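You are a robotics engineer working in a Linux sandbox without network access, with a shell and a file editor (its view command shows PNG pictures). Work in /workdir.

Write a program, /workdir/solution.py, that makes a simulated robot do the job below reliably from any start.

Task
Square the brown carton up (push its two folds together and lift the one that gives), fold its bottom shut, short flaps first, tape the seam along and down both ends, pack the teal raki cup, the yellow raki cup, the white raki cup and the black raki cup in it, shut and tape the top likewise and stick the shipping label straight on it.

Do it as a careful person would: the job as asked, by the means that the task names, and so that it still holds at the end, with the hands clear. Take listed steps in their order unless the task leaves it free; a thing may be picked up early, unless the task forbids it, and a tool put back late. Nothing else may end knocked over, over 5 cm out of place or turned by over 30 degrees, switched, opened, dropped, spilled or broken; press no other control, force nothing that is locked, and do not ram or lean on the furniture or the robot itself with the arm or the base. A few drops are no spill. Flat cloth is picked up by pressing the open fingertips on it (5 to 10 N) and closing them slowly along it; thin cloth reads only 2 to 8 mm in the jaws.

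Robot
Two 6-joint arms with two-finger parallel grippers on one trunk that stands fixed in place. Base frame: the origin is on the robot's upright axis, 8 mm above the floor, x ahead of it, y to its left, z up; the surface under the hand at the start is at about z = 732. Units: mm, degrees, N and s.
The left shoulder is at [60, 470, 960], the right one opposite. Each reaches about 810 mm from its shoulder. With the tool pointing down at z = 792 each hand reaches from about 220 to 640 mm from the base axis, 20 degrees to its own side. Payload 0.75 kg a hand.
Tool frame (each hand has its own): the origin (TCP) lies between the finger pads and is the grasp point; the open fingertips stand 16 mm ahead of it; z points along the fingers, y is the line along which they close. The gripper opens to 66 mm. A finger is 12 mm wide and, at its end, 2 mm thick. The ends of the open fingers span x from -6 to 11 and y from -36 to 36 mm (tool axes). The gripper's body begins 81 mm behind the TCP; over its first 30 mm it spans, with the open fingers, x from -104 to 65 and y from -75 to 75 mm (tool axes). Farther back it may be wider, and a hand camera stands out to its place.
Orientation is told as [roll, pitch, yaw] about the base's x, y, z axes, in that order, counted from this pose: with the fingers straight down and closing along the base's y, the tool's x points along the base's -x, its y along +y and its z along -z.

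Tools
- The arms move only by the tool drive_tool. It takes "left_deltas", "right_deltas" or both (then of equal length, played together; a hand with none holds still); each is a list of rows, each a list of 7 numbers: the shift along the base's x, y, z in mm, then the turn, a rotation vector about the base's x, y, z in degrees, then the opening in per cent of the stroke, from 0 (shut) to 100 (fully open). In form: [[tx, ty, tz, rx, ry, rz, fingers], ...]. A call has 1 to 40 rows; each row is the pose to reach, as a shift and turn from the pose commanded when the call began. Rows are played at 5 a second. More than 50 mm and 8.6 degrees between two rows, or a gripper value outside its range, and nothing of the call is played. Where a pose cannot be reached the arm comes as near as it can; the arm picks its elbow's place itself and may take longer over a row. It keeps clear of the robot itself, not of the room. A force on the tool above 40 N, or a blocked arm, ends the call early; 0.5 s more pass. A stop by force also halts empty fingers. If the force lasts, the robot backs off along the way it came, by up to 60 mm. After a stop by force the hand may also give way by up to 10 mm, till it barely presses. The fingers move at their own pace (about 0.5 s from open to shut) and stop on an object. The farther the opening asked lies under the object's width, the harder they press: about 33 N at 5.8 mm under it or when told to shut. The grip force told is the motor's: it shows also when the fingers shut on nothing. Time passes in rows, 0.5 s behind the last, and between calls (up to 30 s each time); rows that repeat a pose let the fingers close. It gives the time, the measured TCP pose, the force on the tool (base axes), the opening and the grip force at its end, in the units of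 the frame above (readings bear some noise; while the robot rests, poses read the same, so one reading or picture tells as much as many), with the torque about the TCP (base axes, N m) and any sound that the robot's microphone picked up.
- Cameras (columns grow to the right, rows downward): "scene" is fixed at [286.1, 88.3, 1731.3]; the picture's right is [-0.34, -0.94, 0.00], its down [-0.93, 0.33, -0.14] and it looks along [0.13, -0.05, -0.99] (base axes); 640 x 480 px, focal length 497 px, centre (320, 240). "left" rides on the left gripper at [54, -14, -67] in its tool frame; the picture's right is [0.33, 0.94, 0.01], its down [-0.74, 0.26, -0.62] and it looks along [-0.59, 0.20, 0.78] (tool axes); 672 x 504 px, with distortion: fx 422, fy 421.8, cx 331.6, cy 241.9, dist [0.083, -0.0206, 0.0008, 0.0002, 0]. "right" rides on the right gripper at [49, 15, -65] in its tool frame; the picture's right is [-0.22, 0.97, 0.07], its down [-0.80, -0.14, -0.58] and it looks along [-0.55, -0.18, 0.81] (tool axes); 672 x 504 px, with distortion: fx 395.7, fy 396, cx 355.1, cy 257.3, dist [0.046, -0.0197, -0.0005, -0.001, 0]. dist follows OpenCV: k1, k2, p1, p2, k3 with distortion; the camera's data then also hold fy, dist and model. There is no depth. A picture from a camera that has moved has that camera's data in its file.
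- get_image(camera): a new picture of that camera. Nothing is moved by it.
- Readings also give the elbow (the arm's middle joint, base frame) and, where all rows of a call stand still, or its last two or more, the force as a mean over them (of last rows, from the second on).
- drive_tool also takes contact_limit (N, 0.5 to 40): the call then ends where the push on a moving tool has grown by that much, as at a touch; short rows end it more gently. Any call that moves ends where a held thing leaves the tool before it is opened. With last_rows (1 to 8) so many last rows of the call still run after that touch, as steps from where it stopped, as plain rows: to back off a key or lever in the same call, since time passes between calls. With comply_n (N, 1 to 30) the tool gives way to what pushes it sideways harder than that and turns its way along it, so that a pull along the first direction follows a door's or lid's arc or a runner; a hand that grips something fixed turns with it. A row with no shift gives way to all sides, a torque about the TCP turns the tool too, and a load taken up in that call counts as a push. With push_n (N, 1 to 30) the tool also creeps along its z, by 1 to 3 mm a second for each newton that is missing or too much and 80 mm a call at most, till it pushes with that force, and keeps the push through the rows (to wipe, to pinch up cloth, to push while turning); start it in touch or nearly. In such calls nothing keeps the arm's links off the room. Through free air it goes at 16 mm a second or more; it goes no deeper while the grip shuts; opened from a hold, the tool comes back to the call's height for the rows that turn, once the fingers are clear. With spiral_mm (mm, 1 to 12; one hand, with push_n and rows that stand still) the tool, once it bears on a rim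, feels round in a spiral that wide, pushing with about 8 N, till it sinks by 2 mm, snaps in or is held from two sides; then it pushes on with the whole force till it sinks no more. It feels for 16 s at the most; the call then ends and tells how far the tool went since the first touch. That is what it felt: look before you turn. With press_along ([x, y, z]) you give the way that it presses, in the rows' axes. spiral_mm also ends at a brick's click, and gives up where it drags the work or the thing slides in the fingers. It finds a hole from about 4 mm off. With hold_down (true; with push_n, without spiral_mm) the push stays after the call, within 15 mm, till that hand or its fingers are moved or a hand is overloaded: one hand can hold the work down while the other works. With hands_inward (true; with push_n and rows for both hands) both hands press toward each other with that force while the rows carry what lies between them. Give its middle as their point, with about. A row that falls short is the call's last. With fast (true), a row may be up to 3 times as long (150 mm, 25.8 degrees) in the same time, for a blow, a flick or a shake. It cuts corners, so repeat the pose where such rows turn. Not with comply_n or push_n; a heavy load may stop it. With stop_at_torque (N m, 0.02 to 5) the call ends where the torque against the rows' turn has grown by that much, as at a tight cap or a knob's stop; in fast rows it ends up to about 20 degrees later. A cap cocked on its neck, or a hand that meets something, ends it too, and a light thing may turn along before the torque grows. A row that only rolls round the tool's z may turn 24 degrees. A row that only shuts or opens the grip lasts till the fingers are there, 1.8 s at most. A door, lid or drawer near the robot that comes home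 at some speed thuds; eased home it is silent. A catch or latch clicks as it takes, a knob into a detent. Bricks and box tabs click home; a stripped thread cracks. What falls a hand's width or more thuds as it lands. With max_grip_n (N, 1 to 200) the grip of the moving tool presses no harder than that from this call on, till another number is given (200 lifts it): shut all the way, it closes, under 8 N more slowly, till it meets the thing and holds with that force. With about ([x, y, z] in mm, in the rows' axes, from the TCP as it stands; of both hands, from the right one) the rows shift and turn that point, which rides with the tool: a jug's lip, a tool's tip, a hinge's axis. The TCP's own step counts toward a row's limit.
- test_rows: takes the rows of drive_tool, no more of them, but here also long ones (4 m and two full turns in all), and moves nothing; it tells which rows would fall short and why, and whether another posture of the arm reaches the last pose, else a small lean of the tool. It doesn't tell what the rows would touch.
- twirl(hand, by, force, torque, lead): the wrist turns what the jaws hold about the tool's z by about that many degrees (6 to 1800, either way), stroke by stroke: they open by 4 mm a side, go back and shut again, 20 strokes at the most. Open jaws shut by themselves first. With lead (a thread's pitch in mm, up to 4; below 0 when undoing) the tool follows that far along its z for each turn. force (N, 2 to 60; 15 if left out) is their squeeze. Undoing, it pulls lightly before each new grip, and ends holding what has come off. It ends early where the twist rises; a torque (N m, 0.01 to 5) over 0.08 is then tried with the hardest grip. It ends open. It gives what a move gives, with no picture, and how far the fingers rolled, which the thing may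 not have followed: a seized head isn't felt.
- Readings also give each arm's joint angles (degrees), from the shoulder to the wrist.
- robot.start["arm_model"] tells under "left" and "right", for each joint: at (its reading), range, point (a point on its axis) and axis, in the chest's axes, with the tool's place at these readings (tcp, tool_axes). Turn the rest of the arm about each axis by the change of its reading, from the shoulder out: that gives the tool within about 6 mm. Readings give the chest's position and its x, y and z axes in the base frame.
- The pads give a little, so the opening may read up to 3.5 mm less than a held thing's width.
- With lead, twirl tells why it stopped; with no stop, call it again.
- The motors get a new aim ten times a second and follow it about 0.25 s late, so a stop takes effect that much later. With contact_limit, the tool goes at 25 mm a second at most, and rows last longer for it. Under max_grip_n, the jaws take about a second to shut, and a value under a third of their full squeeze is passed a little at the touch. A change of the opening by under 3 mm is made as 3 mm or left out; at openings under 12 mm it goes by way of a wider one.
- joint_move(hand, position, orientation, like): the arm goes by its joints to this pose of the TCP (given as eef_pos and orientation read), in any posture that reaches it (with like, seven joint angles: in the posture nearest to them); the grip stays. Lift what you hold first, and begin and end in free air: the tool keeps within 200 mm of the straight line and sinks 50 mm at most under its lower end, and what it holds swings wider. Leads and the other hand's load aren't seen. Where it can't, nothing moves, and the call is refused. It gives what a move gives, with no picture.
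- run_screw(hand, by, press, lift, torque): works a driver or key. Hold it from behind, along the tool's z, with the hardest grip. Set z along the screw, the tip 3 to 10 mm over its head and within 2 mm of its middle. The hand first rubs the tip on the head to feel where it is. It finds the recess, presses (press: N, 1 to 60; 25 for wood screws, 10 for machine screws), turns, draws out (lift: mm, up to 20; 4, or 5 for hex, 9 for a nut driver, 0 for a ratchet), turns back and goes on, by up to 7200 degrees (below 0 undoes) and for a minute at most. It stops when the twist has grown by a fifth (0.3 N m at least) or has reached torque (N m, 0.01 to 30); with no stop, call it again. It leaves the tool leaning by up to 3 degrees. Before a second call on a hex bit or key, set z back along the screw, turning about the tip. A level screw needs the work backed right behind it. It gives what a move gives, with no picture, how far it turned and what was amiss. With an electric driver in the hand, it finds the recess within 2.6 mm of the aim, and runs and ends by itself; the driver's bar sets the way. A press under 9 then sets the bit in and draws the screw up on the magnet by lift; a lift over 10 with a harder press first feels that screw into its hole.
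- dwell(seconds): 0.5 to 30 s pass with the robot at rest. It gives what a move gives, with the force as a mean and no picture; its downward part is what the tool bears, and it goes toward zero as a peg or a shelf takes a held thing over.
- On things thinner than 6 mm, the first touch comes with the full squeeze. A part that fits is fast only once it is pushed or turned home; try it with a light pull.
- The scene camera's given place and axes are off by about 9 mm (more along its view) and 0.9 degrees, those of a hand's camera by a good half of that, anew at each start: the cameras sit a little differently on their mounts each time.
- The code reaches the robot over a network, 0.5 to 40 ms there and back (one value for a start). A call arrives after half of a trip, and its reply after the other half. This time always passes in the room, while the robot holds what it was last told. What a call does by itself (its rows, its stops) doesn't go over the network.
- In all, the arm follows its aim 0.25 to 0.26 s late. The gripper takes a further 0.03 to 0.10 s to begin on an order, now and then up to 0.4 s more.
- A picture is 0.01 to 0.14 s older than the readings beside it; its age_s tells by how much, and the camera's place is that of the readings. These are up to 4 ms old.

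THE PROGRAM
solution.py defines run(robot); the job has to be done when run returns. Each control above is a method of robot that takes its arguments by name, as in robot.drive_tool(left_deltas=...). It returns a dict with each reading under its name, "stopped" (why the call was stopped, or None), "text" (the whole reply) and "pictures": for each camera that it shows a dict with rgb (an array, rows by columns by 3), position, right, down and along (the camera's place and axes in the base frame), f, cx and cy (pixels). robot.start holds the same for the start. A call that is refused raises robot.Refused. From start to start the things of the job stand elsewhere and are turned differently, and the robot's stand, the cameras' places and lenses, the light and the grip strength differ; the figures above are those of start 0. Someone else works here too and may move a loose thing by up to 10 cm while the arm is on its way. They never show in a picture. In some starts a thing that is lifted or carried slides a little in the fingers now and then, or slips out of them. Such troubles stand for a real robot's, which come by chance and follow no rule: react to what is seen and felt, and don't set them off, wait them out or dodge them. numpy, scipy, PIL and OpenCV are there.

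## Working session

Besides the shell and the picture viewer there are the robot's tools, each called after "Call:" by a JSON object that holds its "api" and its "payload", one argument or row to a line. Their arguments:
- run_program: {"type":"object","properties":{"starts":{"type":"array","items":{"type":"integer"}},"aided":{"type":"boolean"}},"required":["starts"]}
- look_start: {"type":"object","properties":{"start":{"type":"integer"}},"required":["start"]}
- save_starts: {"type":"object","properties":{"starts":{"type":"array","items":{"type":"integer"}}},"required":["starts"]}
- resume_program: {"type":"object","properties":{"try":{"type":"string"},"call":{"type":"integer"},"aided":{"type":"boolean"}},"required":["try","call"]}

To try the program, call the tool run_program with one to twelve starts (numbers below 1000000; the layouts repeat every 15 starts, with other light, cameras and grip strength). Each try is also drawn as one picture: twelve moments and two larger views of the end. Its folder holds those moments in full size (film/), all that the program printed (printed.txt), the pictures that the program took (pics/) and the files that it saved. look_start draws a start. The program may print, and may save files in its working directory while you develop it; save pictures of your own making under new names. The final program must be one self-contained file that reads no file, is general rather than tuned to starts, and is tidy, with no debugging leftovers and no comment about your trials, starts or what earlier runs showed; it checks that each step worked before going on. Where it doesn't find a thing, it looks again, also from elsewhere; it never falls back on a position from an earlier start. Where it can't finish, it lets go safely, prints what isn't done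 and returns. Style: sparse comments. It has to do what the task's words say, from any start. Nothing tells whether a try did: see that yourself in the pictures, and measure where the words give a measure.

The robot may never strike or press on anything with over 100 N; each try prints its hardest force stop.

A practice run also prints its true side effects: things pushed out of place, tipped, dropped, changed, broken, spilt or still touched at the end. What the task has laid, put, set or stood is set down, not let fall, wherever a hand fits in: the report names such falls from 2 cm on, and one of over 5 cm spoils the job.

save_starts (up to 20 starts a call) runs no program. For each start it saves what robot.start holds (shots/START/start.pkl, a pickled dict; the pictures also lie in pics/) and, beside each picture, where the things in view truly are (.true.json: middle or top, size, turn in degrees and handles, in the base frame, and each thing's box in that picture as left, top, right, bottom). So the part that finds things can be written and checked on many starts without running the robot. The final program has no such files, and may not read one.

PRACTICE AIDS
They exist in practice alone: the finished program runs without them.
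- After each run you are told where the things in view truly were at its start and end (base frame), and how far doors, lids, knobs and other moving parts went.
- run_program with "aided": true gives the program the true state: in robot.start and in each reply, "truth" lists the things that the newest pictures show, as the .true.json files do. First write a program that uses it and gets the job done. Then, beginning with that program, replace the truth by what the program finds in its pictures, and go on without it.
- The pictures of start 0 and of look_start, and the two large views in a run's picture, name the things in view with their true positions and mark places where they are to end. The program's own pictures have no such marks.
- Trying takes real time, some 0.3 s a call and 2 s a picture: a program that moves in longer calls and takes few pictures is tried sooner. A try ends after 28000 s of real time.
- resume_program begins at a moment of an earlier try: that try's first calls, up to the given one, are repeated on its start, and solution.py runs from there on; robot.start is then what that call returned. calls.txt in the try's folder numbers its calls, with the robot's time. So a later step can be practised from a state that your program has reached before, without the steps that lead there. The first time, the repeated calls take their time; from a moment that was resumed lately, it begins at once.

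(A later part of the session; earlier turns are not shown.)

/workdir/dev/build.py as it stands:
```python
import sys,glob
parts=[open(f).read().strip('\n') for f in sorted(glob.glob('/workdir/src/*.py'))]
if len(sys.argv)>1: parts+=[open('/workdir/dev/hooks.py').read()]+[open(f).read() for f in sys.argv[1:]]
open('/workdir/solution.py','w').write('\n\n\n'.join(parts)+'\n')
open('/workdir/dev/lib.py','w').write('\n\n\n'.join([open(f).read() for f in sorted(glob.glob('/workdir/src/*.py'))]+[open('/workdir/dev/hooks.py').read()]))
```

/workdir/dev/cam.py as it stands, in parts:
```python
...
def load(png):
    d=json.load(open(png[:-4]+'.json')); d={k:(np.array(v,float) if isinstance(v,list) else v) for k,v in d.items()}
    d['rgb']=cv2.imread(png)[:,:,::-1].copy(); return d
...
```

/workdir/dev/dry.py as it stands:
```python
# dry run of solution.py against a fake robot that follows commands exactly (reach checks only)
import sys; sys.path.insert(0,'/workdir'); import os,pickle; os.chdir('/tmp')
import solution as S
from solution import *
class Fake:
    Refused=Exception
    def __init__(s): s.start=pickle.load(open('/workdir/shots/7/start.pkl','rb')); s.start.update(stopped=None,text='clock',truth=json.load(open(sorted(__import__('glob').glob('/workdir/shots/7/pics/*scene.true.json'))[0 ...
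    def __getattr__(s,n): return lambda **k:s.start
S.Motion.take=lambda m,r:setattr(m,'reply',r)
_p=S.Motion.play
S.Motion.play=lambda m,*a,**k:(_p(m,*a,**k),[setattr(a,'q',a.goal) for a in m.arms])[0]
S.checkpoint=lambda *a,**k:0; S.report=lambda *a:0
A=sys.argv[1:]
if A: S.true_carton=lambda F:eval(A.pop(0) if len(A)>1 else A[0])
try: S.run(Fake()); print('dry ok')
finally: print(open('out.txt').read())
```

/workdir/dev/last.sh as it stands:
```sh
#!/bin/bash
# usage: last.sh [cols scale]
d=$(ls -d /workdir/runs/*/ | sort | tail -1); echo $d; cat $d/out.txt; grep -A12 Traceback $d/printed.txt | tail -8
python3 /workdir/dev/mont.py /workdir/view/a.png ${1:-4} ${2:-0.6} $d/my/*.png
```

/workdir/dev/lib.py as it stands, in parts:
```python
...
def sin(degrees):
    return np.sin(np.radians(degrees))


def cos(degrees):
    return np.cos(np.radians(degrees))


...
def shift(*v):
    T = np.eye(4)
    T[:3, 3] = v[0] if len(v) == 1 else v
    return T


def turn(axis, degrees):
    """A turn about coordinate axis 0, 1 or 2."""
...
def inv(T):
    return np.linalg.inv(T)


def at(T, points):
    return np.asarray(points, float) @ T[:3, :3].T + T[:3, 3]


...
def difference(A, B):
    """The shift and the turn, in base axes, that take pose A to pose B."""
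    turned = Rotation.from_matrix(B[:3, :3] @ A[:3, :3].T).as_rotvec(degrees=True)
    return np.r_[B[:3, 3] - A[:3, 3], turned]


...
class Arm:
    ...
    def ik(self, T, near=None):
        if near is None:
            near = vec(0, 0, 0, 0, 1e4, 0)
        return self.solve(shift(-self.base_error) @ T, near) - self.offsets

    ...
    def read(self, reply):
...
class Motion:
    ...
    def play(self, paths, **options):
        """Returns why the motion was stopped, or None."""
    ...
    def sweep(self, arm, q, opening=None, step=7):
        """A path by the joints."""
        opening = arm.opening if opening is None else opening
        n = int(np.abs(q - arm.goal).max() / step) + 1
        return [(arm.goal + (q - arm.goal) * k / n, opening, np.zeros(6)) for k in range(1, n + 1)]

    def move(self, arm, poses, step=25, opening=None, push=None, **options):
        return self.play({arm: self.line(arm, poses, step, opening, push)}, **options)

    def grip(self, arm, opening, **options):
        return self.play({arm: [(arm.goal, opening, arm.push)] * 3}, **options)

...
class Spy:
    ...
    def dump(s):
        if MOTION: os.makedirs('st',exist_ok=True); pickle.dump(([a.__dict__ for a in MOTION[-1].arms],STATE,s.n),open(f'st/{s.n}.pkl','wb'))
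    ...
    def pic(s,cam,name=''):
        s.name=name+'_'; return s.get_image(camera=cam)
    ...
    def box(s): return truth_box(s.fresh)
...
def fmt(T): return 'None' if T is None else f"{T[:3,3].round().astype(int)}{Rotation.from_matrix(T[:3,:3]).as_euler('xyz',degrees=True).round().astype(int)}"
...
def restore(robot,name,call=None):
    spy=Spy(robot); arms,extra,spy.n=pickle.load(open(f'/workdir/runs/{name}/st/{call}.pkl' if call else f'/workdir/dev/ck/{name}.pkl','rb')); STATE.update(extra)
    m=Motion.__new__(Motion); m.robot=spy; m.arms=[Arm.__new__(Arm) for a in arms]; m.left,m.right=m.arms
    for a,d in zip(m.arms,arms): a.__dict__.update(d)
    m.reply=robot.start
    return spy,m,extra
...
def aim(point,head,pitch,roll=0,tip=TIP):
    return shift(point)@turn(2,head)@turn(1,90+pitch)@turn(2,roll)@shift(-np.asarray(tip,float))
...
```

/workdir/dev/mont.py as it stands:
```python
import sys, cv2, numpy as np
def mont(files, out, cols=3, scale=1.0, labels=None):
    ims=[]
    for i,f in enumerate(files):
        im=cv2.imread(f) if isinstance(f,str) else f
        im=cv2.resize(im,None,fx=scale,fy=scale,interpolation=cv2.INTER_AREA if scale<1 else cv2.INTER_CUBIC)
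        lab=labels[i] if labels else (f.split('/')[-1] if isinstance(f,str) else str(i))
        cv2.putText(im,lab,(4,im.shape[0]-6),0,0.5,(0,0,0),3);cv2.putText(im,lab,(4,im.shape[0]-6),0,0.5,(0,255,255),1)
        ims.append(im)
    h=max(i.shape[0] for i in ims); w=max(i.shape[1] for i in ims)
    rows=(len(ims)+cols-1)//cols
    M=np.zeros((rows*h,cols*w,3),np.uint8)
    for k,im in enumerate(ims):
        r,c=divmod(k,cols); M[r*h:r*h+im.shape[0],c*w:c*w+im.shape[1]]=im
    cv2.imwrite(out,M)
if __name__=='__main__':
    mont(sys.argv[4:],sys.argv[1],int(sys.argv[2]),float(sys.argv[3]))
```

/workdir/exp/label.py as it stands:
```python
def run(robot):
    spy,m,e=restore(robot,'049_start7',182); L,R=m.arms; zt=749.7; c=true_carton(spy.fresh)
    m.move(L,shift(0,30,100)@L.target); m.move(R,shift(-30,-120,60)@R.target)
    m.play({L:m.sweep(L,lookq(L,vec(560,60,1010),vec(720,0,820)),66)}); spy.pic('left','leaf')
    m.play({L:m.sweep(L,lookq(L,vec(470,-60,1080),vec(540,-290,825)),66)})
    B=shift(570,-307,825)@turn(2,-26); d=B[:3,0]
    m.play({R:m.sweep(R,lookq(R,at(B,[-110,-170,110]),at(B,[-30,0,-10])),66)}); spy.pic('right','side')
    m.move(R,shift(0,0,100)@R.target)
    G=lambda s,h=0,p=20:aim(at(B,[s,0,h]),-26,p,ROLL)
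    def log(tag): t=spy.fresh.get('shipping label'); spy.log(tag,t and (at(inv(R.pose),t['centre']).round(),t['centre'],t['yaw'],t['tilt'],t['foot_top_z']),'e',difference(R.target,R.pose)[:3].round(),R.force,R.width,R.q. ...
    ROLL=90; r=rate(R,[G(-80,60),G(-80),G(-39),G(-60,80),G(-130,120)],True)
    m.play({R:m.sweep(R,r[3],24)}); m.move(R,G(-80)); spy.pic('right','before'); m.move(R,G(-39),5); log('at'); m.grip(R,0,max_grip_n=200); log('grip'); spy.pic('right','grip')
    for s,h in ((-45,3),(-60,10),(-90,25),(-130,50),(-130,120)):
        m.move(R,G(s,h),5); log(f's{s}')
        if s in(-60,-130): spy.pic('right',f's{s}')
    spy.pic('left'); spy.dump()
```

```bash
cd /workdir && dev/last.sh 3 0.8 | cut -c1-200
```

```text
/workdir/runs/056_start7/
#188 >> stopped in row 5 (right hand): the arm was blocked (hand on the other arm); the commanded pose is now the measured one
#191 >> right hand out of reach, approached as far as the arm can: row 22 (row 22: the arm can't take that pose from this posture; short by 9.0 mm and 4.0 degrees)
#192 >> right hand out of reach, approached as far as the arm can: row 1 (row 1: the arm can't take that pose from this posture; short by 25.0 mm and 7.0 degrees)
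#194 >> right hand out of reach, approached as far as the arm can: row 1 (row 1: the arm can't take that pose from this posture; short by 29.0 mm and 7.0 degrees)
#194 at (array([ -96., -303.,  -34.]), [570.0, -307.0, 825.0], -116.0, 0, [824.0, 826.0]) e [ 21. 208. 214.] [ 2.9  3.1 17.1] 23.7 [ 38.  19.  91. -23.   1. 100.]
#195 >> right hand out of reach, approached as far as the arm can: row 1 (row 1: the arm can't take that pose from this posture; short by 29.0 mm and 7.0 degrees)
#195 grip (array([ -96., -302.,  -33.]), [570.0, -307.0, 825.0], -116.0, 0, [824.0, 826.0]) e [ 21. 208. 214.] [ 2.3  2.3 17.8] 0.0 [ 38.  19.  91. -29.   2. 106.]
#197 >> right hand out of reach, approached as far as the arm can: row 1 (row 1: the arm can't take that pose from this posture; short by 28.0 mm and 7.0 degrees)
#197 s-45 (array([ -98., -301.,  -32.]), [570.0, -307.0, 825.0], -116.0, 0, [824.0, 826.0]) e [ 26. 204. 210.] [ 3.  2. 18.] 0.0 [ 38.  19.  91. -37.   2. 115.]
#198 >> right hand out of reach, approached as far as the arm can: row 1 (row 1: the arm can't take that pose from this posture; short by 29.0 mm and 7.0 degrees)
#198 s-60 (array([ -98., -301.,  -32.]), [570.0, -307.0, 825.0], -116.0, 0, [824.0, 826.0]) e [ 39. 198. 203.] [ 3.9  1.9 18.1] 0.0 [ 38.  19.  92. -41.   1. 118.]
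#200 >> right hand out of reach, approached as far as the arm can: row 1 (row 1: joint 6 at its end (1 is at the shoulder); short by 20.0 mm and 5.0 degrees)
#200 s-90 (array([-102., -295.,  -20.]), [570.0, -307.0, 825.0], -116.0, 0, [824.0, 826.0]) e [ 68. 177. 188.] [ 6.2  2.6 20.1] 0.0 [ 39.  19.  93. -89.   5. 168.]
#201 >> right hand out of reach, approached as far as the arm can: row 1 (row 1: joint 6 at its end (1 is at the shoulder); short by 27.0 mm and 7.0 degrees)
#201 s-130 (array([-105., -292.,  -15.]), [570.0, -307.0, 825.0], -116.0, 0, [824.0, 826.0]) e [103. 157. 163.] [ 7.   2.9 20.6] 0.0 [ 39.  18.  93. -94.   6. 174.]
#203 >> right hand out of reach, approached as far as the arm can: row 1 (row 1: joint 6 at its end (1 is at the shoulder); short by 25.0 mm and 6.0 degrees)
#203 s-130 (array([-108., -288.,  -10.]), [570.0, -307.0, 825.0], -116.0, 0, [824.0, 826.0]) e [103. 153.  92.] [ 9.1  4.7 22.1] 0.0 [ 39.  18.  94. -94.   7. 175.]
```

View /workdir/view/a.png

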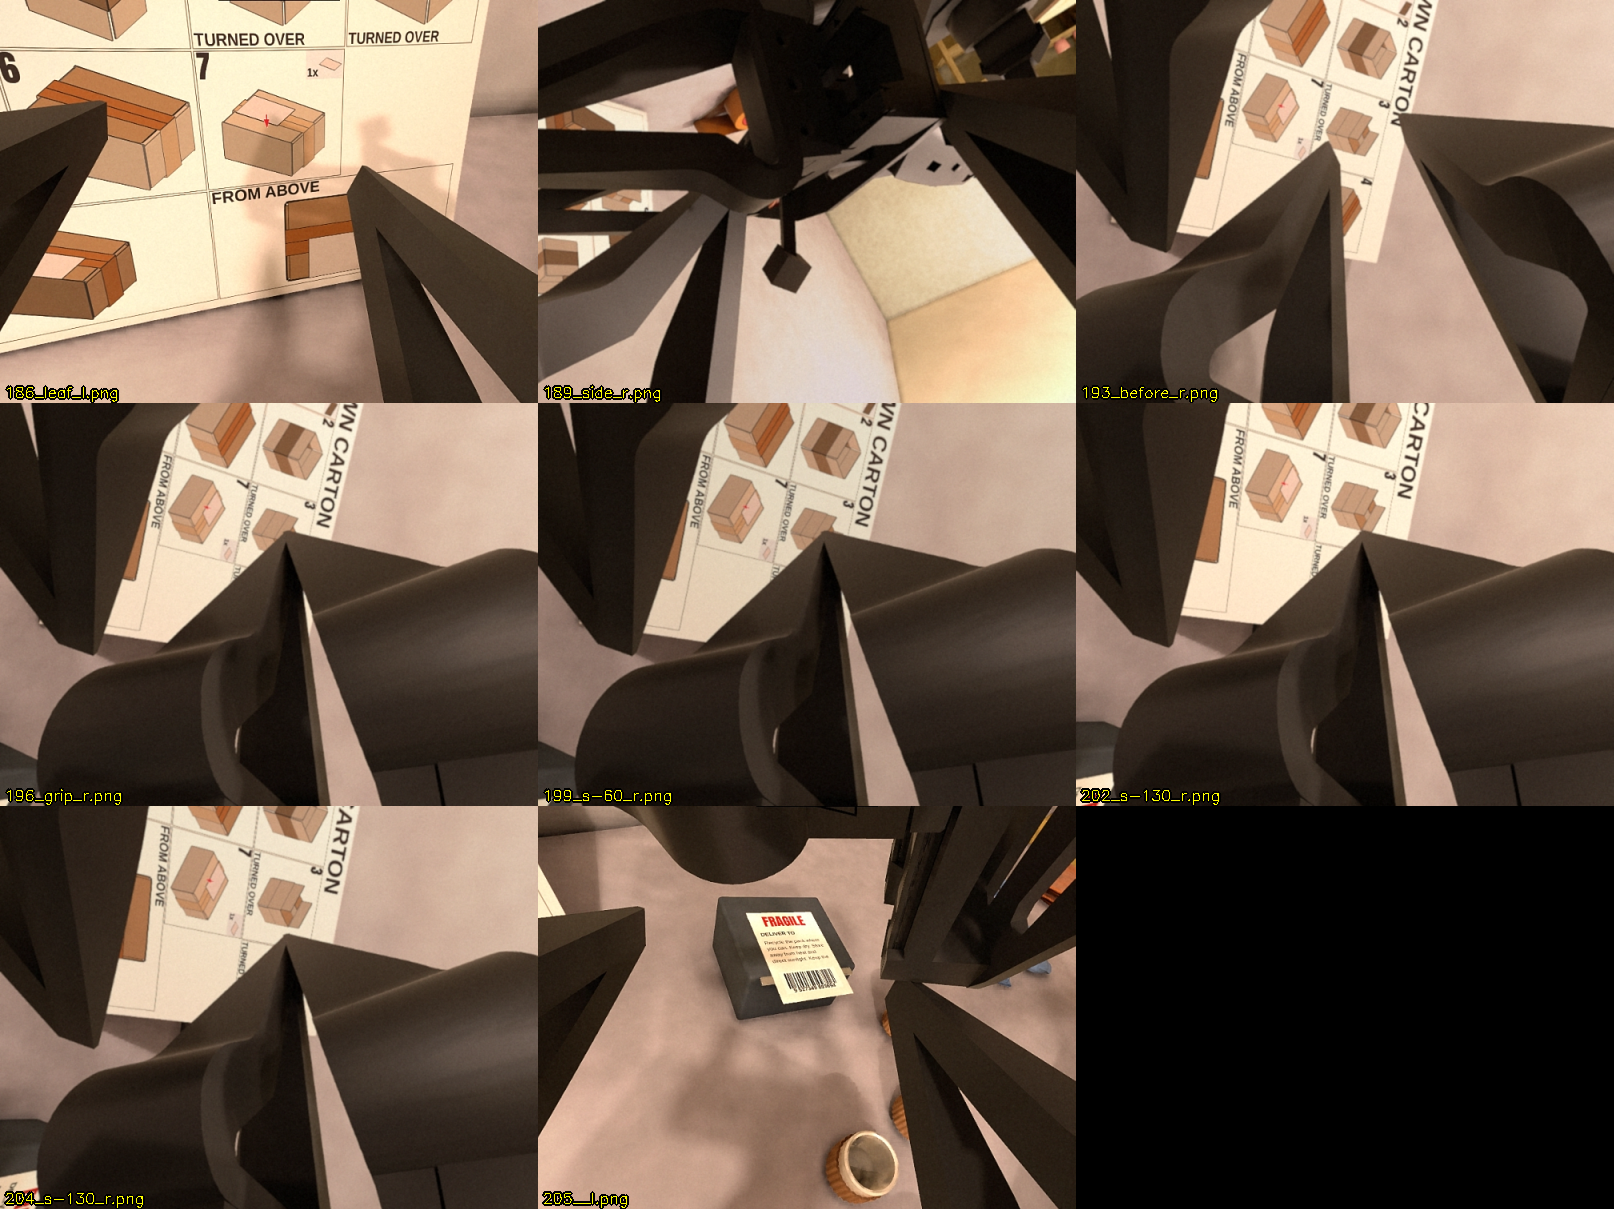

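```bash
cd /workdir && python3 - <<'E'
s=open('exp/label.py').read().split('\n')
s=[l for l in s if 'lookq' not in l]
s='\n'.join(s).replace("    spy.pic('left'); spy.dump()","    spy.dump()")
open('exp/label.py','w').write(s)
E
python3 dev/build.py exp/label.py && python3 dev/dry.py "Carton(shift(390,40,797)@turn(2,-115)@turn(0,90),90)"  2>&1 | grep -c 'dry ok'
```

```text
1
```

Call:
{"api": "resume_program", "payload": {
  "try": "049_start7",
  "call": 182,
  "aided": true
}}

```text
start 7: the program ran to its end; ended at 448 s after 17 calls; force stops 0; side effects: pk label is still touched; picture: runs/057_start7/film.png
truly, at the start (base frame, mm): brown carton middle [472.0, 71.0, 751.0], turned -90.0 degrees; teal raki cup middle [374.0, -305.0, 774.0], turned -58.0 degrees; brown carton inside top [432.0, 71.0, 823.0], turned -90.0 degrees; yellow raki cup middle [446.0, -394.0, 774.0], turned 70.0 degrees; white raki cup middle [393.0, -216.0, 774.0], turned 126.0 degrees; black raki cup middle [278.0, -176.0, 774.0], turned 14.0 degrees; shipping label middle [570.0, -307.0, 825.0], turned -116.0 degrees; brown carton left bottom flap middle [394.0, 96.0, 758.0], turned to 0.0 degrees (shut 90.0, open 0.0); brown carton front bottom flap middle [390.0, 70.0, 751.0], turned to 0.0 degrees (shut 90.0, open 0.0); brown carton back bottom flap middle [391.0, -69.0, 760.0], turned to 0.0 degrees (shut 90.0, open 0.0); brown carton left wall middle [472.0, 96.0, 758.0], turned to 2.0 degrees (shut 90.0, open 0.0); brown carton back wall middle [473.0, -69.0, 760.0], turned to 178.0 degrees (shut 90.0, open 0.0); label feeder middle [594.0, -319.0, 787.0], turned -116.0 degrees; brown carton right wall middle [473.0, -94.0, 754.0], turned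 to 2.0 degrees (shut 90.0, open 0.0); brown carton left top flap middle [549.0, 97.0, 758.0], turned to 0.0 degrees (shut 90.0, open 0.0); brown carton front top flap middle [553.0, 71.0, 751.0], turned to 0.0 degrees (shut 90.0, open 0.0)
truly, at the end (base frame, mm): brown carton middle [366.0, 139.0, 866.0], turned -130.0 degrees; teal raki cup middle [374.0, -305.0, 774.0], turned -58.0 degrees; brown carton inside top [421.0, 93.0, 906.0], turned -130.0 degrees; yellow raki cup middle [446.0, -394.0, 774.0], turned 70.0 degrees; white raki cup middle [384.0, -201.0, 774.0], turned 131.0 degrees; shipping label middle [481.0, -265.0, 920.0], turned -115.0 degrees; brown carton left bottom flap middle [463.0, 141.0, 908.0], turned to 89.9 degrees (shut 90.0, open 0.0); brown carton left wall middle [485.0, 170.0, 866.0], turned to 92.5 degrees (shut 90.0, open 0.0); brown carton front bottom flap middle [393.0, 116.0, 912.0], turned to 90.3 degrees (shut 90.0, open 0.0); brown carton back bottom flap middle [453.0, 75.0, 912.0], turned to 90.3 degrees (shut 90.0, open 0.0); label feeder middle [594.0, -319.0, 787.0], turned -116.0 degrees; brown carton left top flap middle [485.0, 170.0, 789.0], turned to -0.0 degrees (shut 90.0, open 0.0); brown carton back wall middle [480.0, 52.0, 866.0], turned to 87.5 degrees (shut 90.0, open 0.0); brown carton right bottom flap middle [382.0, 49.0, 908.0], turned to 89.9 degrees (shut 90.0, open 0.0); brown carton right wall middle [361.0, 21.0, 866.0], turned to 92.5 degrees (shut 90.0, open 0.0); red tape gun middle [520.0, 391.0, 779.0], turned 16.0 degrees
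truly, parts that move: brown carton left bottom flap turns from 90 (shut) to 0 (open) degrees: 0 at the start, 0 to 89.9 on the way, 89.9 at the end; brown carton front bottom flap turns from 90 (shut) to 0 (open) degrees: 0 at the start, 0 to 90.3 on the way, 90.3 at the end; brown carton back bottom flap turns from 90 (shut) to 0 (open) degrees: 0 at the start, 0 to 90.3 on the way, 90.3 at the end; brown carton left wall turns from 90 (shut) to 0 (open) degrees: 2 at the start, 2 to 92.5 on the way, 92.5 at the end; brown carton back wall turns from 90 (shut) to 0 (open) degrees: 178 at the start, 87.5 to 178 on the way, 87.5 at the end; brown carton right wall turns from 90 (shut) to 0 (open) degrees: 2 at the start, 2 to 92.5 on the way, 92.5 at the end; brown carton left top flap turns from 90 (shut) to 0 (open) degrees: 0 at the start, 0 to 0 on the way, -0 at the end; brown carton front top flap turns from 90 (shut) to 0 (open) degrees: 0 at the start, 0 to 0.7 on the way, 0.7 at the end
[(30, 62, array([  47.,   29.,  113.,  -86.,   65., -127.]), array([  54.,   19.,  114.,  -77.,   71., -135.])), (30, 61, array([ 47.,  29., 113.,  94., -64.,  53.]), array([ 54.,  19., 114., 103., -70.,  45.]))]
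```

```bash
cd /workdir && dev/last.sh 3 0.7 | cut -c1-200
```

```text
/workdir/runs/057_start7/
#189 at (array([ 1., 16., 52.]), [570.0, -307.0, 825.0], -116.0, 0, [824.0, 826.0]) e [-1.  0. -3.] [-1.4 -1.7  1.4] 23.7 [  41.   40.  108.  -94.   62. -120.]
#190 grip (array([-0., 14., 53.]), [571.0, -308.0, 828.0], -116.0, 0, [825.0, 831.0]) e [1. 1. 2.] [-9.9 -1.5  9.4] 1.8 [  41.   40.  108.  -95.   63. -119.]
#192 s-45 (array([ 1., 13., 53.]), [567.0, -308.0, 831.0], -116.0, 7, [825.0, 838.0]) e [ 3. -3.  3.] [3.6 1.1 0. ] 0.2 [  41.   39.  109.  -94.   63. -120.]
#193 s-60 (array([ 0., 12., 54.]), [553.0, -299.0, 833.0], -115.0, 5, [825.0, 842.0]) e [ 1.  0. -0.] [ 3.5  1.7 -1.5] 0.2 [  44.   37.  110.  -92.   64. -120.]
#195 s-90 (array([ 0.,  4., 55.]), [523.0, -285.0, 840.0], -115.0, 16, [825.0, 855.0]) e [ 0.  0. -1.] [ 1.8  1.9 -1.6] 0.2 [  48.   34.  113.  -88.   66. -120.]
#196 s-130 (array([  0., -11.,  54.]), [482.0, -264.0, 851.0], -115.0, 35, [821.0, 880.0]) e [ 0.  1. -1.] [ 2.5  0.4 -1.1] 0.2 [  54.   29.  115.  -82.   69. -123.]
#198 s-130 (array([  0., -11.,  54.]), [481.0, -265.0, 920.0], -115.0, 35, [891.0, 949.0]) e [-0. -0. -2.] [ 0.1 -1.3 -1.1] 0.2 [  54.   19.  115.  -78.   71. -135.]
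```

View /workdir/view/a.png

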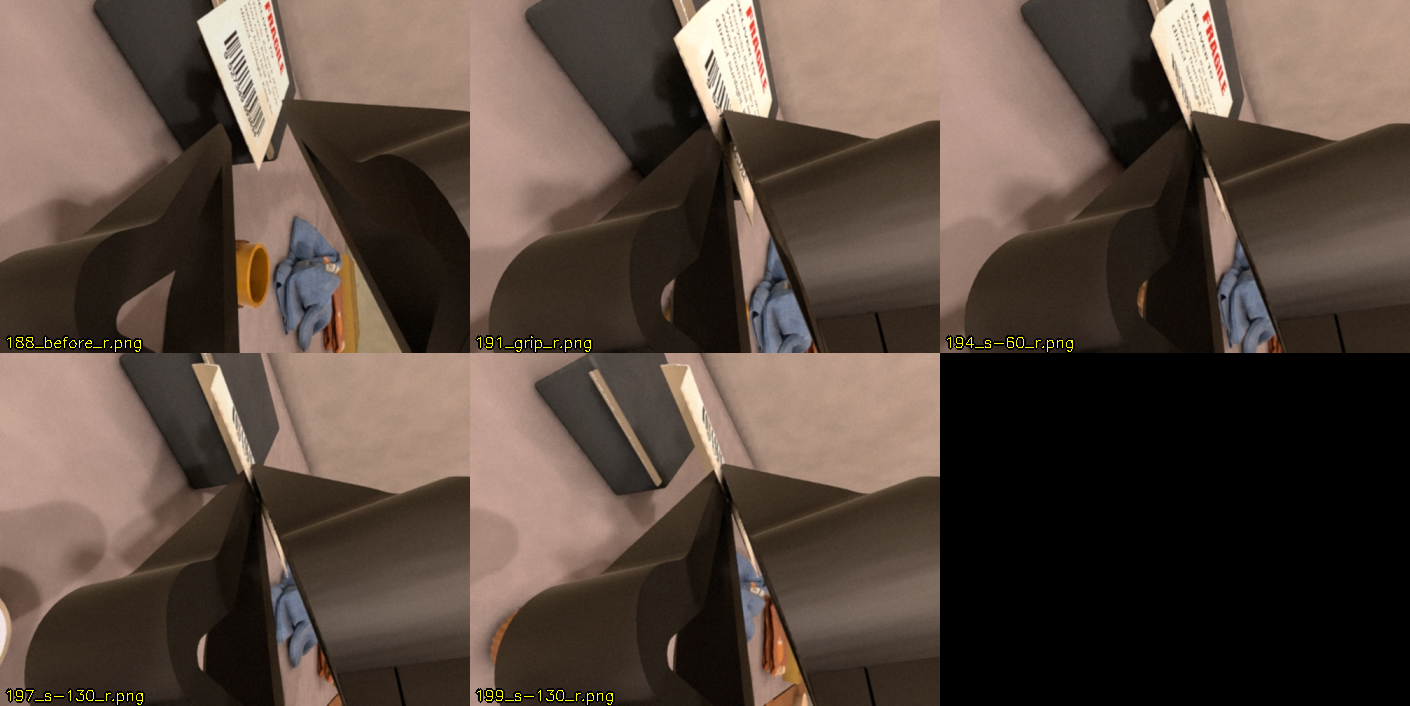

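```bash
cd /workdir && cat > exp/label2.py <<'E'
def run(robot):
    spy,m,e=restore(robot,'057_start7',199); L,R=m.arms; zt=749.7
    B=shift(423,95,zt+164)@turn(2,50)@shift(0,-15,0)
    G=lambda s,h=0,p=20:aim(at(B,[s,0,h]),50,p,90)
    H=lambda s,l,h:aim(at(B,[s,l,h+4]),-45,50)
    def log(tag): t=spy.fresh.get('shipping label'); spy.log(tag,t and (at(inv(B),t['centre']).round(),t['yaw'],t['tilt'],t['foot_top_z']),fmt(spy.box()[0]),*[(difference(a.target,a.pose)[:3].round(),a.force.round(),a.width) for a in m.arms])
    m.move(R,shift(0,0,70)@R.target); m.play({R:m.sweep(R,R.ik(G(-39,100,10),R.goal),step=4)}); spy.log(R.q); log('over')
    for s,h,p in ((-37,45,5),(-37,35,5),(-38,28,8),(-39,20,13),(-40,12,20),(-41,5,27)):
        m.move(R,G(s,h,p),4); log(f'h{h}')
    spy.pic('right','laid')
    m.play({L:m.sweep(L,L.ik(H(25,0,50)),0)}); m.move(L,H(25,0,10),8); spy.pic('left','laid'); m.move(L,H(25,0,0),3,push=[0,0,-5]); log('press')
    m.move(R,G(-41,9,27),2,opening=8); m.grip(R,8); log('open'); spy.pic('left','open')
    for s in (-50,-60,-80):
        m.move(R,G(s,9,27),3); log(f's{s}')
    m.move(R,G(-120,60,27)); spy.pic('left','free'); m.move(L,H(25,0,15),5); log('Lup')
    for s,l in ((0,0),(-40,0)):
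        m.move(L,H(s,l,15),8); m.move(L,H(s,l,0),3,push=[0,0,-5]); m.move(L,H(s,l,15),5); log('dab')
    m.move(L,H(0,40,70)); spy.pic('left','done'); spy.pic('right','done'); spy.dump()
E
python3 dev/build.py exp/label2.py && python3 dev/dry.py "Carton(shift(390,40,797)@turn(2,-115)@turn(0,90),90)"  2>&1 | grep -v array
```

```text
dry ok
#201 [  58.1   22.2  100.8 -154.7   25.2 -104. ]
```

Call:
{"api": "resume_program", "payload": {
  "try": "057_start7",
  "call": 199,
  "aided": true
}}

```text
start 7: the program ran to its end; ended at 496 s after 31 calls; force stops 0; side effects: none; picture: runs/058_start7/film.png
truly, at the start (base frame, mm): brown carton middle [472.0, 71.0, 751.0], turned -90.0 degrees; teal raki cup middle [374.0, -305.0, 774.0], turned -58.0 degrees; brown carton inside top [432.0, 71.0, 823.0], turned -90.0 degrees; yellow raki cup middle [446.0, -394.0, 774.0], turned 70.0 degrees; white raki cup middle [393.0, -216.0, 774.0], turned 126.0 degrees; black raki cup middle [278.0, -176.0, 774.0], turned 14.0 degrees; shipping label middle [570.0, -307.0, 825.0], turned -116.0 degrees; brown carton left bottom flap middle [394.0, 96.0, 758.0], turned to 0.0 degrees (shut 90.0, open 0.0); brown carton front bottom flap middle [390.0, 70.0, 751.0], turned to 0.0 degrees (shut 90.0, open 0.0); brown carton back bottom flap middle [391.0, -69.0, 760.0], turned to 0.0 degrees (shut 90.0, open 0.0); brown carton left wall middle [472.0, 96.0, 758.0], turned to 2.0 degrees (shut 90.0, open 0.0); brown carton back wall middle [473.0, -69.0, 760.0], turned to 178.0 degrees (shut 90.0, open 0.0); label feeder middle [594.0, -319.0, 787.0], turned -116.0 degrees; brown carton right wall middle [473.0, -94.0, 754.0], turned to 2.0 degrees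 (shut 90.0, open 0.0); brown carton left top flap middle [549.0, 97.0, 758.0], turned to 0.0 degrees (shut 90.0, open 0.0); brown carton front top flap middle [553.0, 71.0, 751.0], turned to 0.0 degrees (shut 90.0, open 0.0)
truly, at the end (base frame, mm): brown carton middle [370.0, 132.0, 866.0], turned -130.0 degrees; teal raki cup middle [374.0, -305.0, 774.0], turned -58.0 degrees; brown carton inside top [425.0, 86.0, 906.0], turned -130.0 degrees; yellow raki cup middle [446.0, -394.0, 774.0], turned 70.0 degrees; white raki cup middle [384.0, -201.0, 774.0], turned 131.0 degrees; black raki cup middle [278.0, -176.0, 774.0], turned 14.0 degrees; shipping label middle [437.0, 79.0, 914.0], turned -39.0 degrees; brown carton front bottom flap middle [397.0, 109.0, 912.0], turned to 90.2 degrees (shut 90.0, open 0.0); brown carton right bottom flap middle [386.0, 43.0, 908.0], turned to 89.9 degrees (shut 90.0, open 0.0); brown carton back bottom flap middle [457.0, 68.0, 912.0], turned to 90.2 degrees (shut 90.0, open 0.0); brown carton left bottom flap middle [467.0, 135.0, 908.0], turned to 89.9 degrees (shut 90.0, open 0.0); brown carton right wall middle [365.0, 14.0, 866.0], turned to 92.5 degrees (shut 90.0, open 0.0); brown carton left wall middle [489.0, 163.0, 866.0], turned to 92.5 degrees (shut 90.0, open 0.0); brown carton back wall middle [484.0, 45.0, 866.0], turned to 87.5 degrees (shut 90.0, open 0.0); brown carton right top flap middle [365.0, 14.0, 789.0], turned to 0.0 degrees (shut 90.0, open 0.0); red tape gun middle [520.0, 391.0, 779.0], turned 16.0 degrees
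truly, parts that move: brown carton left bottom flap turns from 90 (shut) to 0 (open) degrees: 0 at the start, 0 to 89.9 on the way, 89.9 at the end; brown carton front bottom flap turns from 90 (shut) to 0 (open) degrees: 0 at the start, 0 to 90.3 on the way, 90.2 at the end; brown carton back bottom flap turns from 90 (shut) to 0 (open) degrees: 0 at the start, 0 to 90.3 on the way, 90.2 at the end; brown carton left wall turns from 90 (shut) to 0 (open) degrees: 2 at the start, 2 to 92.5 on the way, 92.5 at the end; brown carton back wall turns from 90 (shut) to 0 (open) degrees: 178 at the start, 87.5 to 178 on the way, 87.5 at the end; brown carton right wall turns from 90 (shut) to 0 (open) degrees: 2 at the start, 2 to 92.5 on the way, 92.5 at the end; brown carton left top flap turns from 90 (shut) to 0 (open) degrees: 0 at the start, 0 to 0 on the way, -0 at the end; brown carton front top flap turns from 90 (shut) to 0 (open) degrees: 0 at the start, 0 to 0.7 on the way, 0.7 at the end
```

```bash
cd /workdir && dev/last.sh 3 0.7 | sed 's/array//g' | cut -c1-220
```

```text
/workdir/runs/058_start7/
#201 [  57.9   22.4  100.9 -155.6   25.1 -103.4]
#201 over (([-4., -2., 78.]), -39.0, 28, [969.0, 1014.0]) [365 140 866][ -90    0 -130] (([-1.,  0.,  1.]), ([ 1., -1., -2.]), 65.9) (([ 0.,  0., -3.]), ([-0., -1.,  0.]), 0.2)
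#202 h45 (([ 0.,  1., 27.]), -39.0, 23, [923.0, 959.0]) [365 140 866][ -90    0 -130] (([-1.,  0.,  1.]), ([ 2.,  0., -1.]), 65.9) (([-1.,  1., -2.]), ([0., 0., 2.]), 0.2)
#203 h35 (([ 1.,  0., 17.]), -39.0, 22, [913.0, 948.0]) [365 140 866][ -90    0 -130] (([-1.,  0.,  1.]), ([ 1.,  0., -1.]), 65.9) (([-0.,  1., -3.]), ([ 0.,  1., -0.]), 0.2)
#204 h28 (([-0., -2., 14.]), -40.0, 18, [913.0, 943.0]) [365 140 866][ -90    0 -130] (([-1.,  0.,  1.]), ([ 2., -1., -1.]), 65.9) (([-0., -0., -2.]), ([ 1.,  0., -1.]), 0.2)
#205 h20 (([ 0.,  1., 11.]), -39.0, 13, [913.0, 937.0]) [365 140 866][ -90    0 -130] (([-1.,  0.,  1.]), ([ 1.,  0., -2.]), 65.9) (([-2.,  1., -1.]), ([-0.,  0., -1.]), 0.2)
#206 h12 (([-1.,  0.,  8.]), -39.0, 3, [913.0, 930.0]) [365 138 866][ -90    0 -130] (([-1.,  0.,  1.]), ([ 0., -0., -1.]), 65.9) (([-1., -0., -2.]), ([-1., -0., -2.]), 0.2)
#207 h5 (([-0., -2.,  8.]), -39.0, 0, [913.0, 931.0]) [366 137 866][ -90    0 -130] (([-1.,  0.,  1.]), ([ 0., -1., -1.]), 65.9) (([1., 0., 4.]), ([-0., -1.,  2.]), 0.2)
#212 press (([-0., -3.,  8.]), -39.0, 0, [913.0, 931.0]) [367 137 866][ -90    0 -130] (([0., 1., 0.]), ([1., 2., 6.]), 0.0) (([ 2., -1.,  4.]), ([-2., -1.,  1.]), 0.2)
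#214 open (([-2., -3.,  5.]), -39.0, 0, [913.0, 926.0]) [367 136 866][ -90    0 -130] (([-0.,  0.,  1.]), ([1., 2., 6.]), 0.0) (([ 2., -1., -1.]), ([-0.,  0., -0.]), 8.3)
#216 s-50 (([-2., -3.,  4.]), -39.0, 0, [913.0, 923.0]) [367 136 866][ -90    0 -130] (([-0.,  0.,  1.]), ([0., 1., 6.]), 0.0) (([ 0.,  0., -1.]), ([ 2.,  2., -3.]), 8.3)
#217 s-60 (([-2., -3.,  0.]), -39.0, 0, [913.0, 915.0]) [367 136 866][ -90    0 -130] (([-0.,  0.,  1.]), ([0., 1., 5.]), 0.0) (([ 0.,  1., -1.]), ([2., 2., 1.]), 8.3)
#218 s-80 (([-2., -3.,  0.]), -39.0, 0, [913.0, 915.0]) [367 136 866][ -90    0 -130] (([-0.,  0.,  1.]), ([-0.,  1.,  6.]), 0.0) (([ 0., -0., -1.]), ([ 2.,  2., -0.]), 8.3)
#221 Lup (([-2., -3.,  0.]), -39.0, 0, [913.0, 915.0]) [367 136 866][ -90    0 -130] (([ 0.,  2., -1.]), ([-0., -0., -1.]), 0.0) (([-1., -1., -2.]), ([ 0.,  2., -1.]), 8.3)
#224 dab (([-2., -4.,  0.]), -39.0, 0, [913.0, 915.0]) [367 135 866][ -90    0 -130] (([-1., -1., -1.]), ([ 0., -0., -1.]), 0.0) (([-1., -1., -2.]), ([ 1.,  2., -0.]), 8.3)
#227 dab (([-3., -6.,  0.]), -39.0, 0, [913.0, 915.0]) [368 133 866][ -90    0 -130] (([ 0.,  1., -1.]), ([ 1.,  0., -1.]), 0.0) (([-1., -1., -2.]), ([ 1.,  2., -1.]), 8.3)
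```

View /workdir/view/a.png

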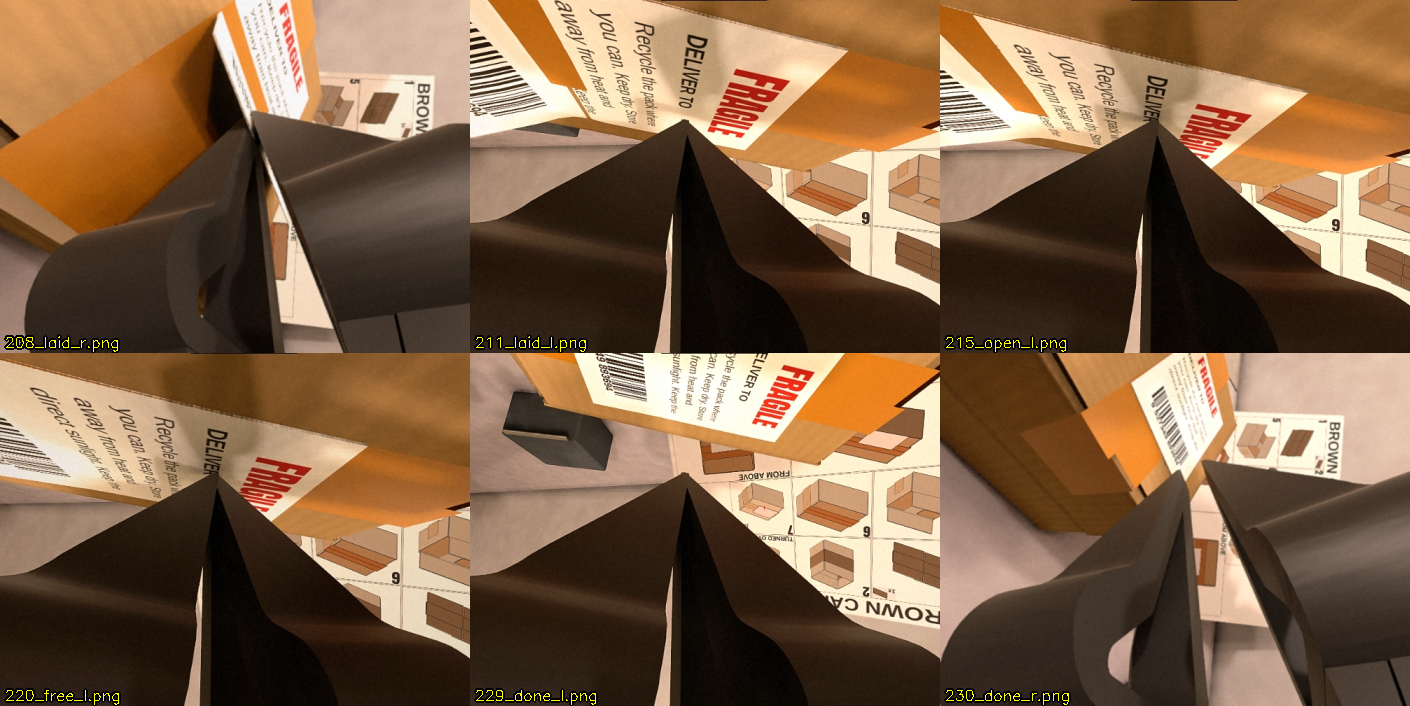

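```bash
cd /workdir
cat dev/layouts.py; python3 dev/layouts.py
```

```text
import sys; sys.path.insert(0,'/workdir/dev')
from cam import *; from mont import mont
ims=[]
for s in range(15):
    c=load(f'/workdir/shots/{s}/pics/000_scene.png'); T=json.load(open(f'/workdir/shots/{s}/pics/000_scene.true.json'))['things']
    z=[t for t in T if t['name']=='brown carton'][0]['foot_top_z'][0] if any(t['name']=='brown carton' for t in T) else 740
    ims.append(ortho(c,z,x=(150,900),y=(-550,650),res=3.)[:,:,::-1].copy())
mont(ims,'/workdir/view/b.png',4,1.0,[str(s) for s in range(15)])
```

View /workdir/view/b.png

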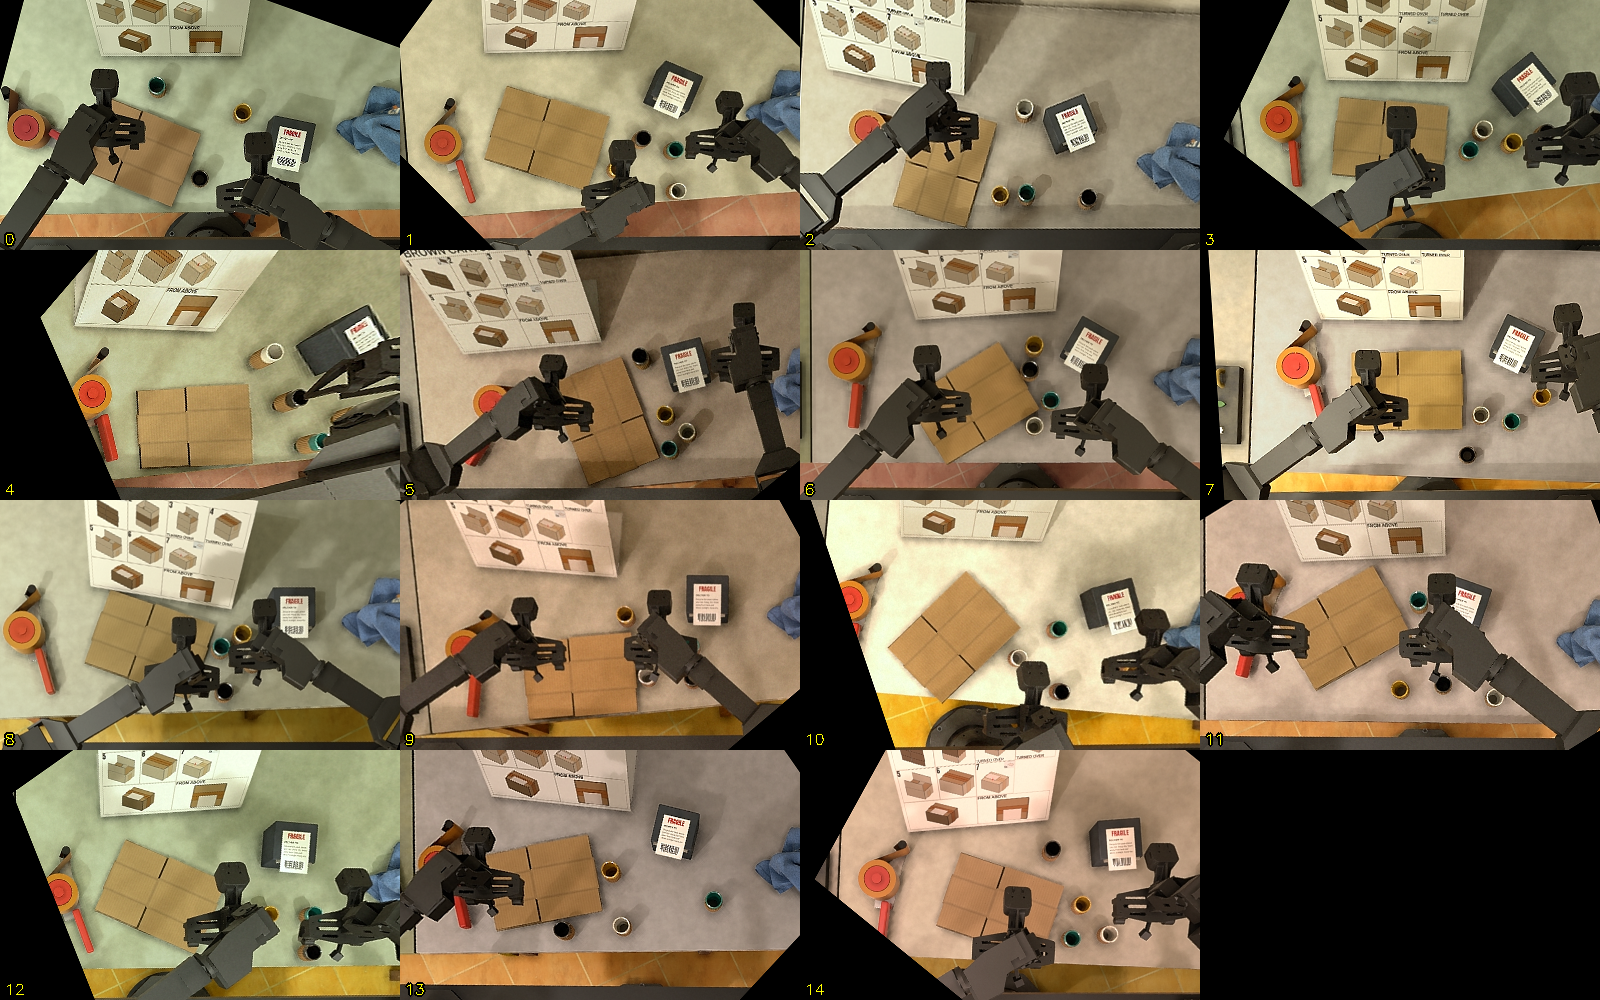

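```bash
cd /workdir && python3 - <<'E'
import json,glob,numpy as np
for s in range(15):
    T={}
    for f in sorted(glob.glob(f'shots/{s}/pics/*.true.json')):
        for t in json.load(open(f))['things']: T[t['name']]=t
    f=lambda n:('(%d,%d)%d'%(*T[n]['centre'][:2],T[n]['yaw']) if n in T else '?')
    c=T['brown carton']; a=np.radians(c['yaw']); mid=np.array(c['centre'][:2])+70*np.array([np.cos(a),np.sin(a)])
    print(s,'z',c['foot_top_z'][0],'flat(%d,%d)%d'%(*mid,c['yaw']),'gun',f('red tape gun'),'feed',f('label feeder'),'leaf',f('leaflet'),'cups',' '.join('(%d,%d)'%tuple(T[k+' raki cup']['centre'][:2]) if k+' raki cup' in T else '?' for k in('teal','yellow','white','black')),[(n,T[n].get('centre')) for n in T if not any(w in n for w in('carton','cup','label','gun','leaflet'))])
print(T['leaflet'])
E
```

```text
Traceback (most recent call last):
  File "<stdin>", line 7, in <module>
KeyError: 'brown carton'
```

```bash
cd /workdir && python3 - <<'E'
import json,glob,numpy as np,pickle
for s in range(15):
    T={}
    for f in sorted(glob.glob(f'shots/{s}/pics/*.true.json')):
        for t in json.load(open(f))['things']: T[t['name']]=t
    f=lambda n:('(%d,%d)%d'%(*T[n]['centre'][:2],T[n]['yaw']) if n in T else '?')
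    c=T.get('brown carton') or T['brown carton back wall']; a=np.radians(T['brown carton inside']['yaw'] if 'brown carton inside' in T else c.get('yaw',-90)); mid=np.array(c['centre'][:2])+(70 if 'brown carton' in T else -70)*np.array([np.cos(a),np.sin(a)])
    st=pickle.load(open(f'shots/{s}/start.pkl','rb')); p=st['pictures']['scene']
    print(s,'flat(%d,%d)%d'%(*mid,np.degrees(a)),'gun',f('red tape gun'),'feed',f('label feeder'),T['label feeder']['foot_top_z'],'leaf',f('leaflet'),'cups',' '.join('(%d,%d)'%tuple(T[k+' raki cup']['centre'][:2]) if k+' raki cup' in T else '?' for k in('teal','yellow','white','black')),'cam',np.round(p['position']),round(p['f']),p['rgb'].shape[:2],[(n,T[n].get('centre')) for n in T if not any(w in n for w in('carton','cup','label','gun','leaflet'))])
print(T['leaflet'])
E
```

```text
Traceback (most recent call last):
  File "<stdin>", line 9, in <module>
KeyError: 'label feeder'
```

```bash
cd /workdir && cat > dev/truths.py <<'E'
import json,glob,numpy as np,pickle
def truth(s):
    T={}
    for f in sorted(glob.glob(f'/workdir/shots/{s}/pics/*.true.json')):
        for t in json.load(open(f))['things']: T[t['name']]=t
    return T
if __name__=='__main__':
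  for s in range(15):
    T=truth(s)
    f=lambda n:('(%d,%d)%d'%(*T[n]['centre'][:2],T[n]['yaw']) if n in T else '?')
    c=T.get('brown carton') or T['brown carton back wall']; a=np.radians(T['brown carton inside']['yaw'] if 'brown carton inside' in T else c.get('yaw',-90)); mid=np.array(c['centre'][:2])+(70 if 'brown carton' in T else -70)*np.array([np.cos(a),np.sin(a)])
    st=pickle.load(open(f'shots/{s}/start.pkl','rb')); p=st['pictures']['scene']
    print(s,'flat(%d,%d)%d'%(*mid,np.degrees(a)),'gun',f('red tape gun'),'label',f('shipping label'),'leaf',f('leaflet'),'cups',' '.join('(%d,%d)'%tuple(T[k+' raki cup']['centre'][:2]) if k+' raki cup' in T else '?' for k in('teal','yellow','white','black')),'cam',np.round(p['position']),round(p['f']),[(n,T[n].get('centre')) for n in T if not any(w in n for w in('carton','cup','label','gun','leaflet'))])
  print(T['leaflet'])
E
python3 dev/truths.py
```

```text
0 flat(432,253)-112 gun ? label (425,-184)-102 leaf ? cups (612,187) (536,-60) (313,-170) (346,64) cam [ 286.   88. 1731.] 497 []
1 flat(477,209)-108 gun ? label (581,-146)-113 leaf ? cups (432,-163) (378,8) (311,-171) (465,-69) cam [ 180.  342. 2052.] 659 []
2 flat(392,224)-17 gun ? label (467,-158)-69 leaf ? cups (293,-21) (289,56) (538,-15) (279,-201) cam [ -76.   51. 1957.] 445 [('blue t-shirt', [401.0, -504.0, 760.0]), ('folded orange t-shirt', [327.0, -891.0, 744.0])]
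3 flat(464,86)-95 gun ? label (593,-312)-50 leaf ? cups (430,-141) (452,-264) (488,-180) (478,-359) cam [ 215.   80. 1719.] 508 []
4 flat(365,82)-87 gun ? label (575,-321)-57 leaf ? cups (313,-239) (393,-349) (561,-103) (435,-173) cam [ 130.  719. 1444.] 539 []
5 flat(390,39)21 gun ? label (517,-218)-75 leaf ? cups (298,-161) (400,-148) (349,-213) (569,-76) cam [  -4. -370. 2110.] 659 [('blue t-shirt', [499.0, -577.0, 765.0])]
6 flat(426,153)-59 gun ? label (560,-167)-120 leaf ? cups (431,-74) (589,-26) (358,-27) (519,-14) cam [ 291.   35. 1726.] 468 []
7 flat(472,1)-90 gun ? label (570,-307)-116 leaf ? cups (374,-305) (446,-394) (393,-216) (278,-176) cam [ 228. -132. 1818.] 473 []
8 flat(473,200)-110 gun ? label (525,-204)-90 leaf ? cups (452,-6) (489,-66) (411,-99) (325,-15) cam [  38.  163. 2060.] 659 []
9 flat(364,115)-86 gun ? label (546,-266)-91 leaf ? cups (441,-218) (533,-28) (356,-90) (349,-220) cam [  22. -305. 2078.] 658 []
10 flat(493,165)-46 gun ? label (552,-290)-76 leaf ? cups (511,-132) (383,-344) (429,-16) (330,-137) cam [ 356.  279. 1762.] 466 []
11 flat(492,188)-61 gun ? label (521,-149)-108 leaf ? cups (561,-29) (312,23) (291,-247) (327,-100) cam [ 167.  -97. 1704.] 442 []
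12 flat(473,171)-114 gun ? label (578,-192)-95 leaf ? cups (409,-262) (411,-135) (419,-71) (302,-256) cam [ 252.  352. 1759.] 510 []
13 flat(488,213)-79 gun ? label (603,-181)-103 leaf ? cups (433,-301) (517,2) (355,-33) (342,139) cam [ 144. -233. 1889.] 514 [('blue t-shirt', [554.0, -578.0, 771.0])]
14 flat(432,66)-109 gun ? label (579,-266)-86 leaf ? cups (333,-138) (431,-168) (345,-245) (589,-82) cam [ 244.  126. 1752.] 549 []Traceback (most recent call last):
  File "/workdir/dev/truths.py", line 14, in <module>
    print(T['leaflet'])
          ~^^^^^^^^^^^
KeyError: 'leaflet'
```

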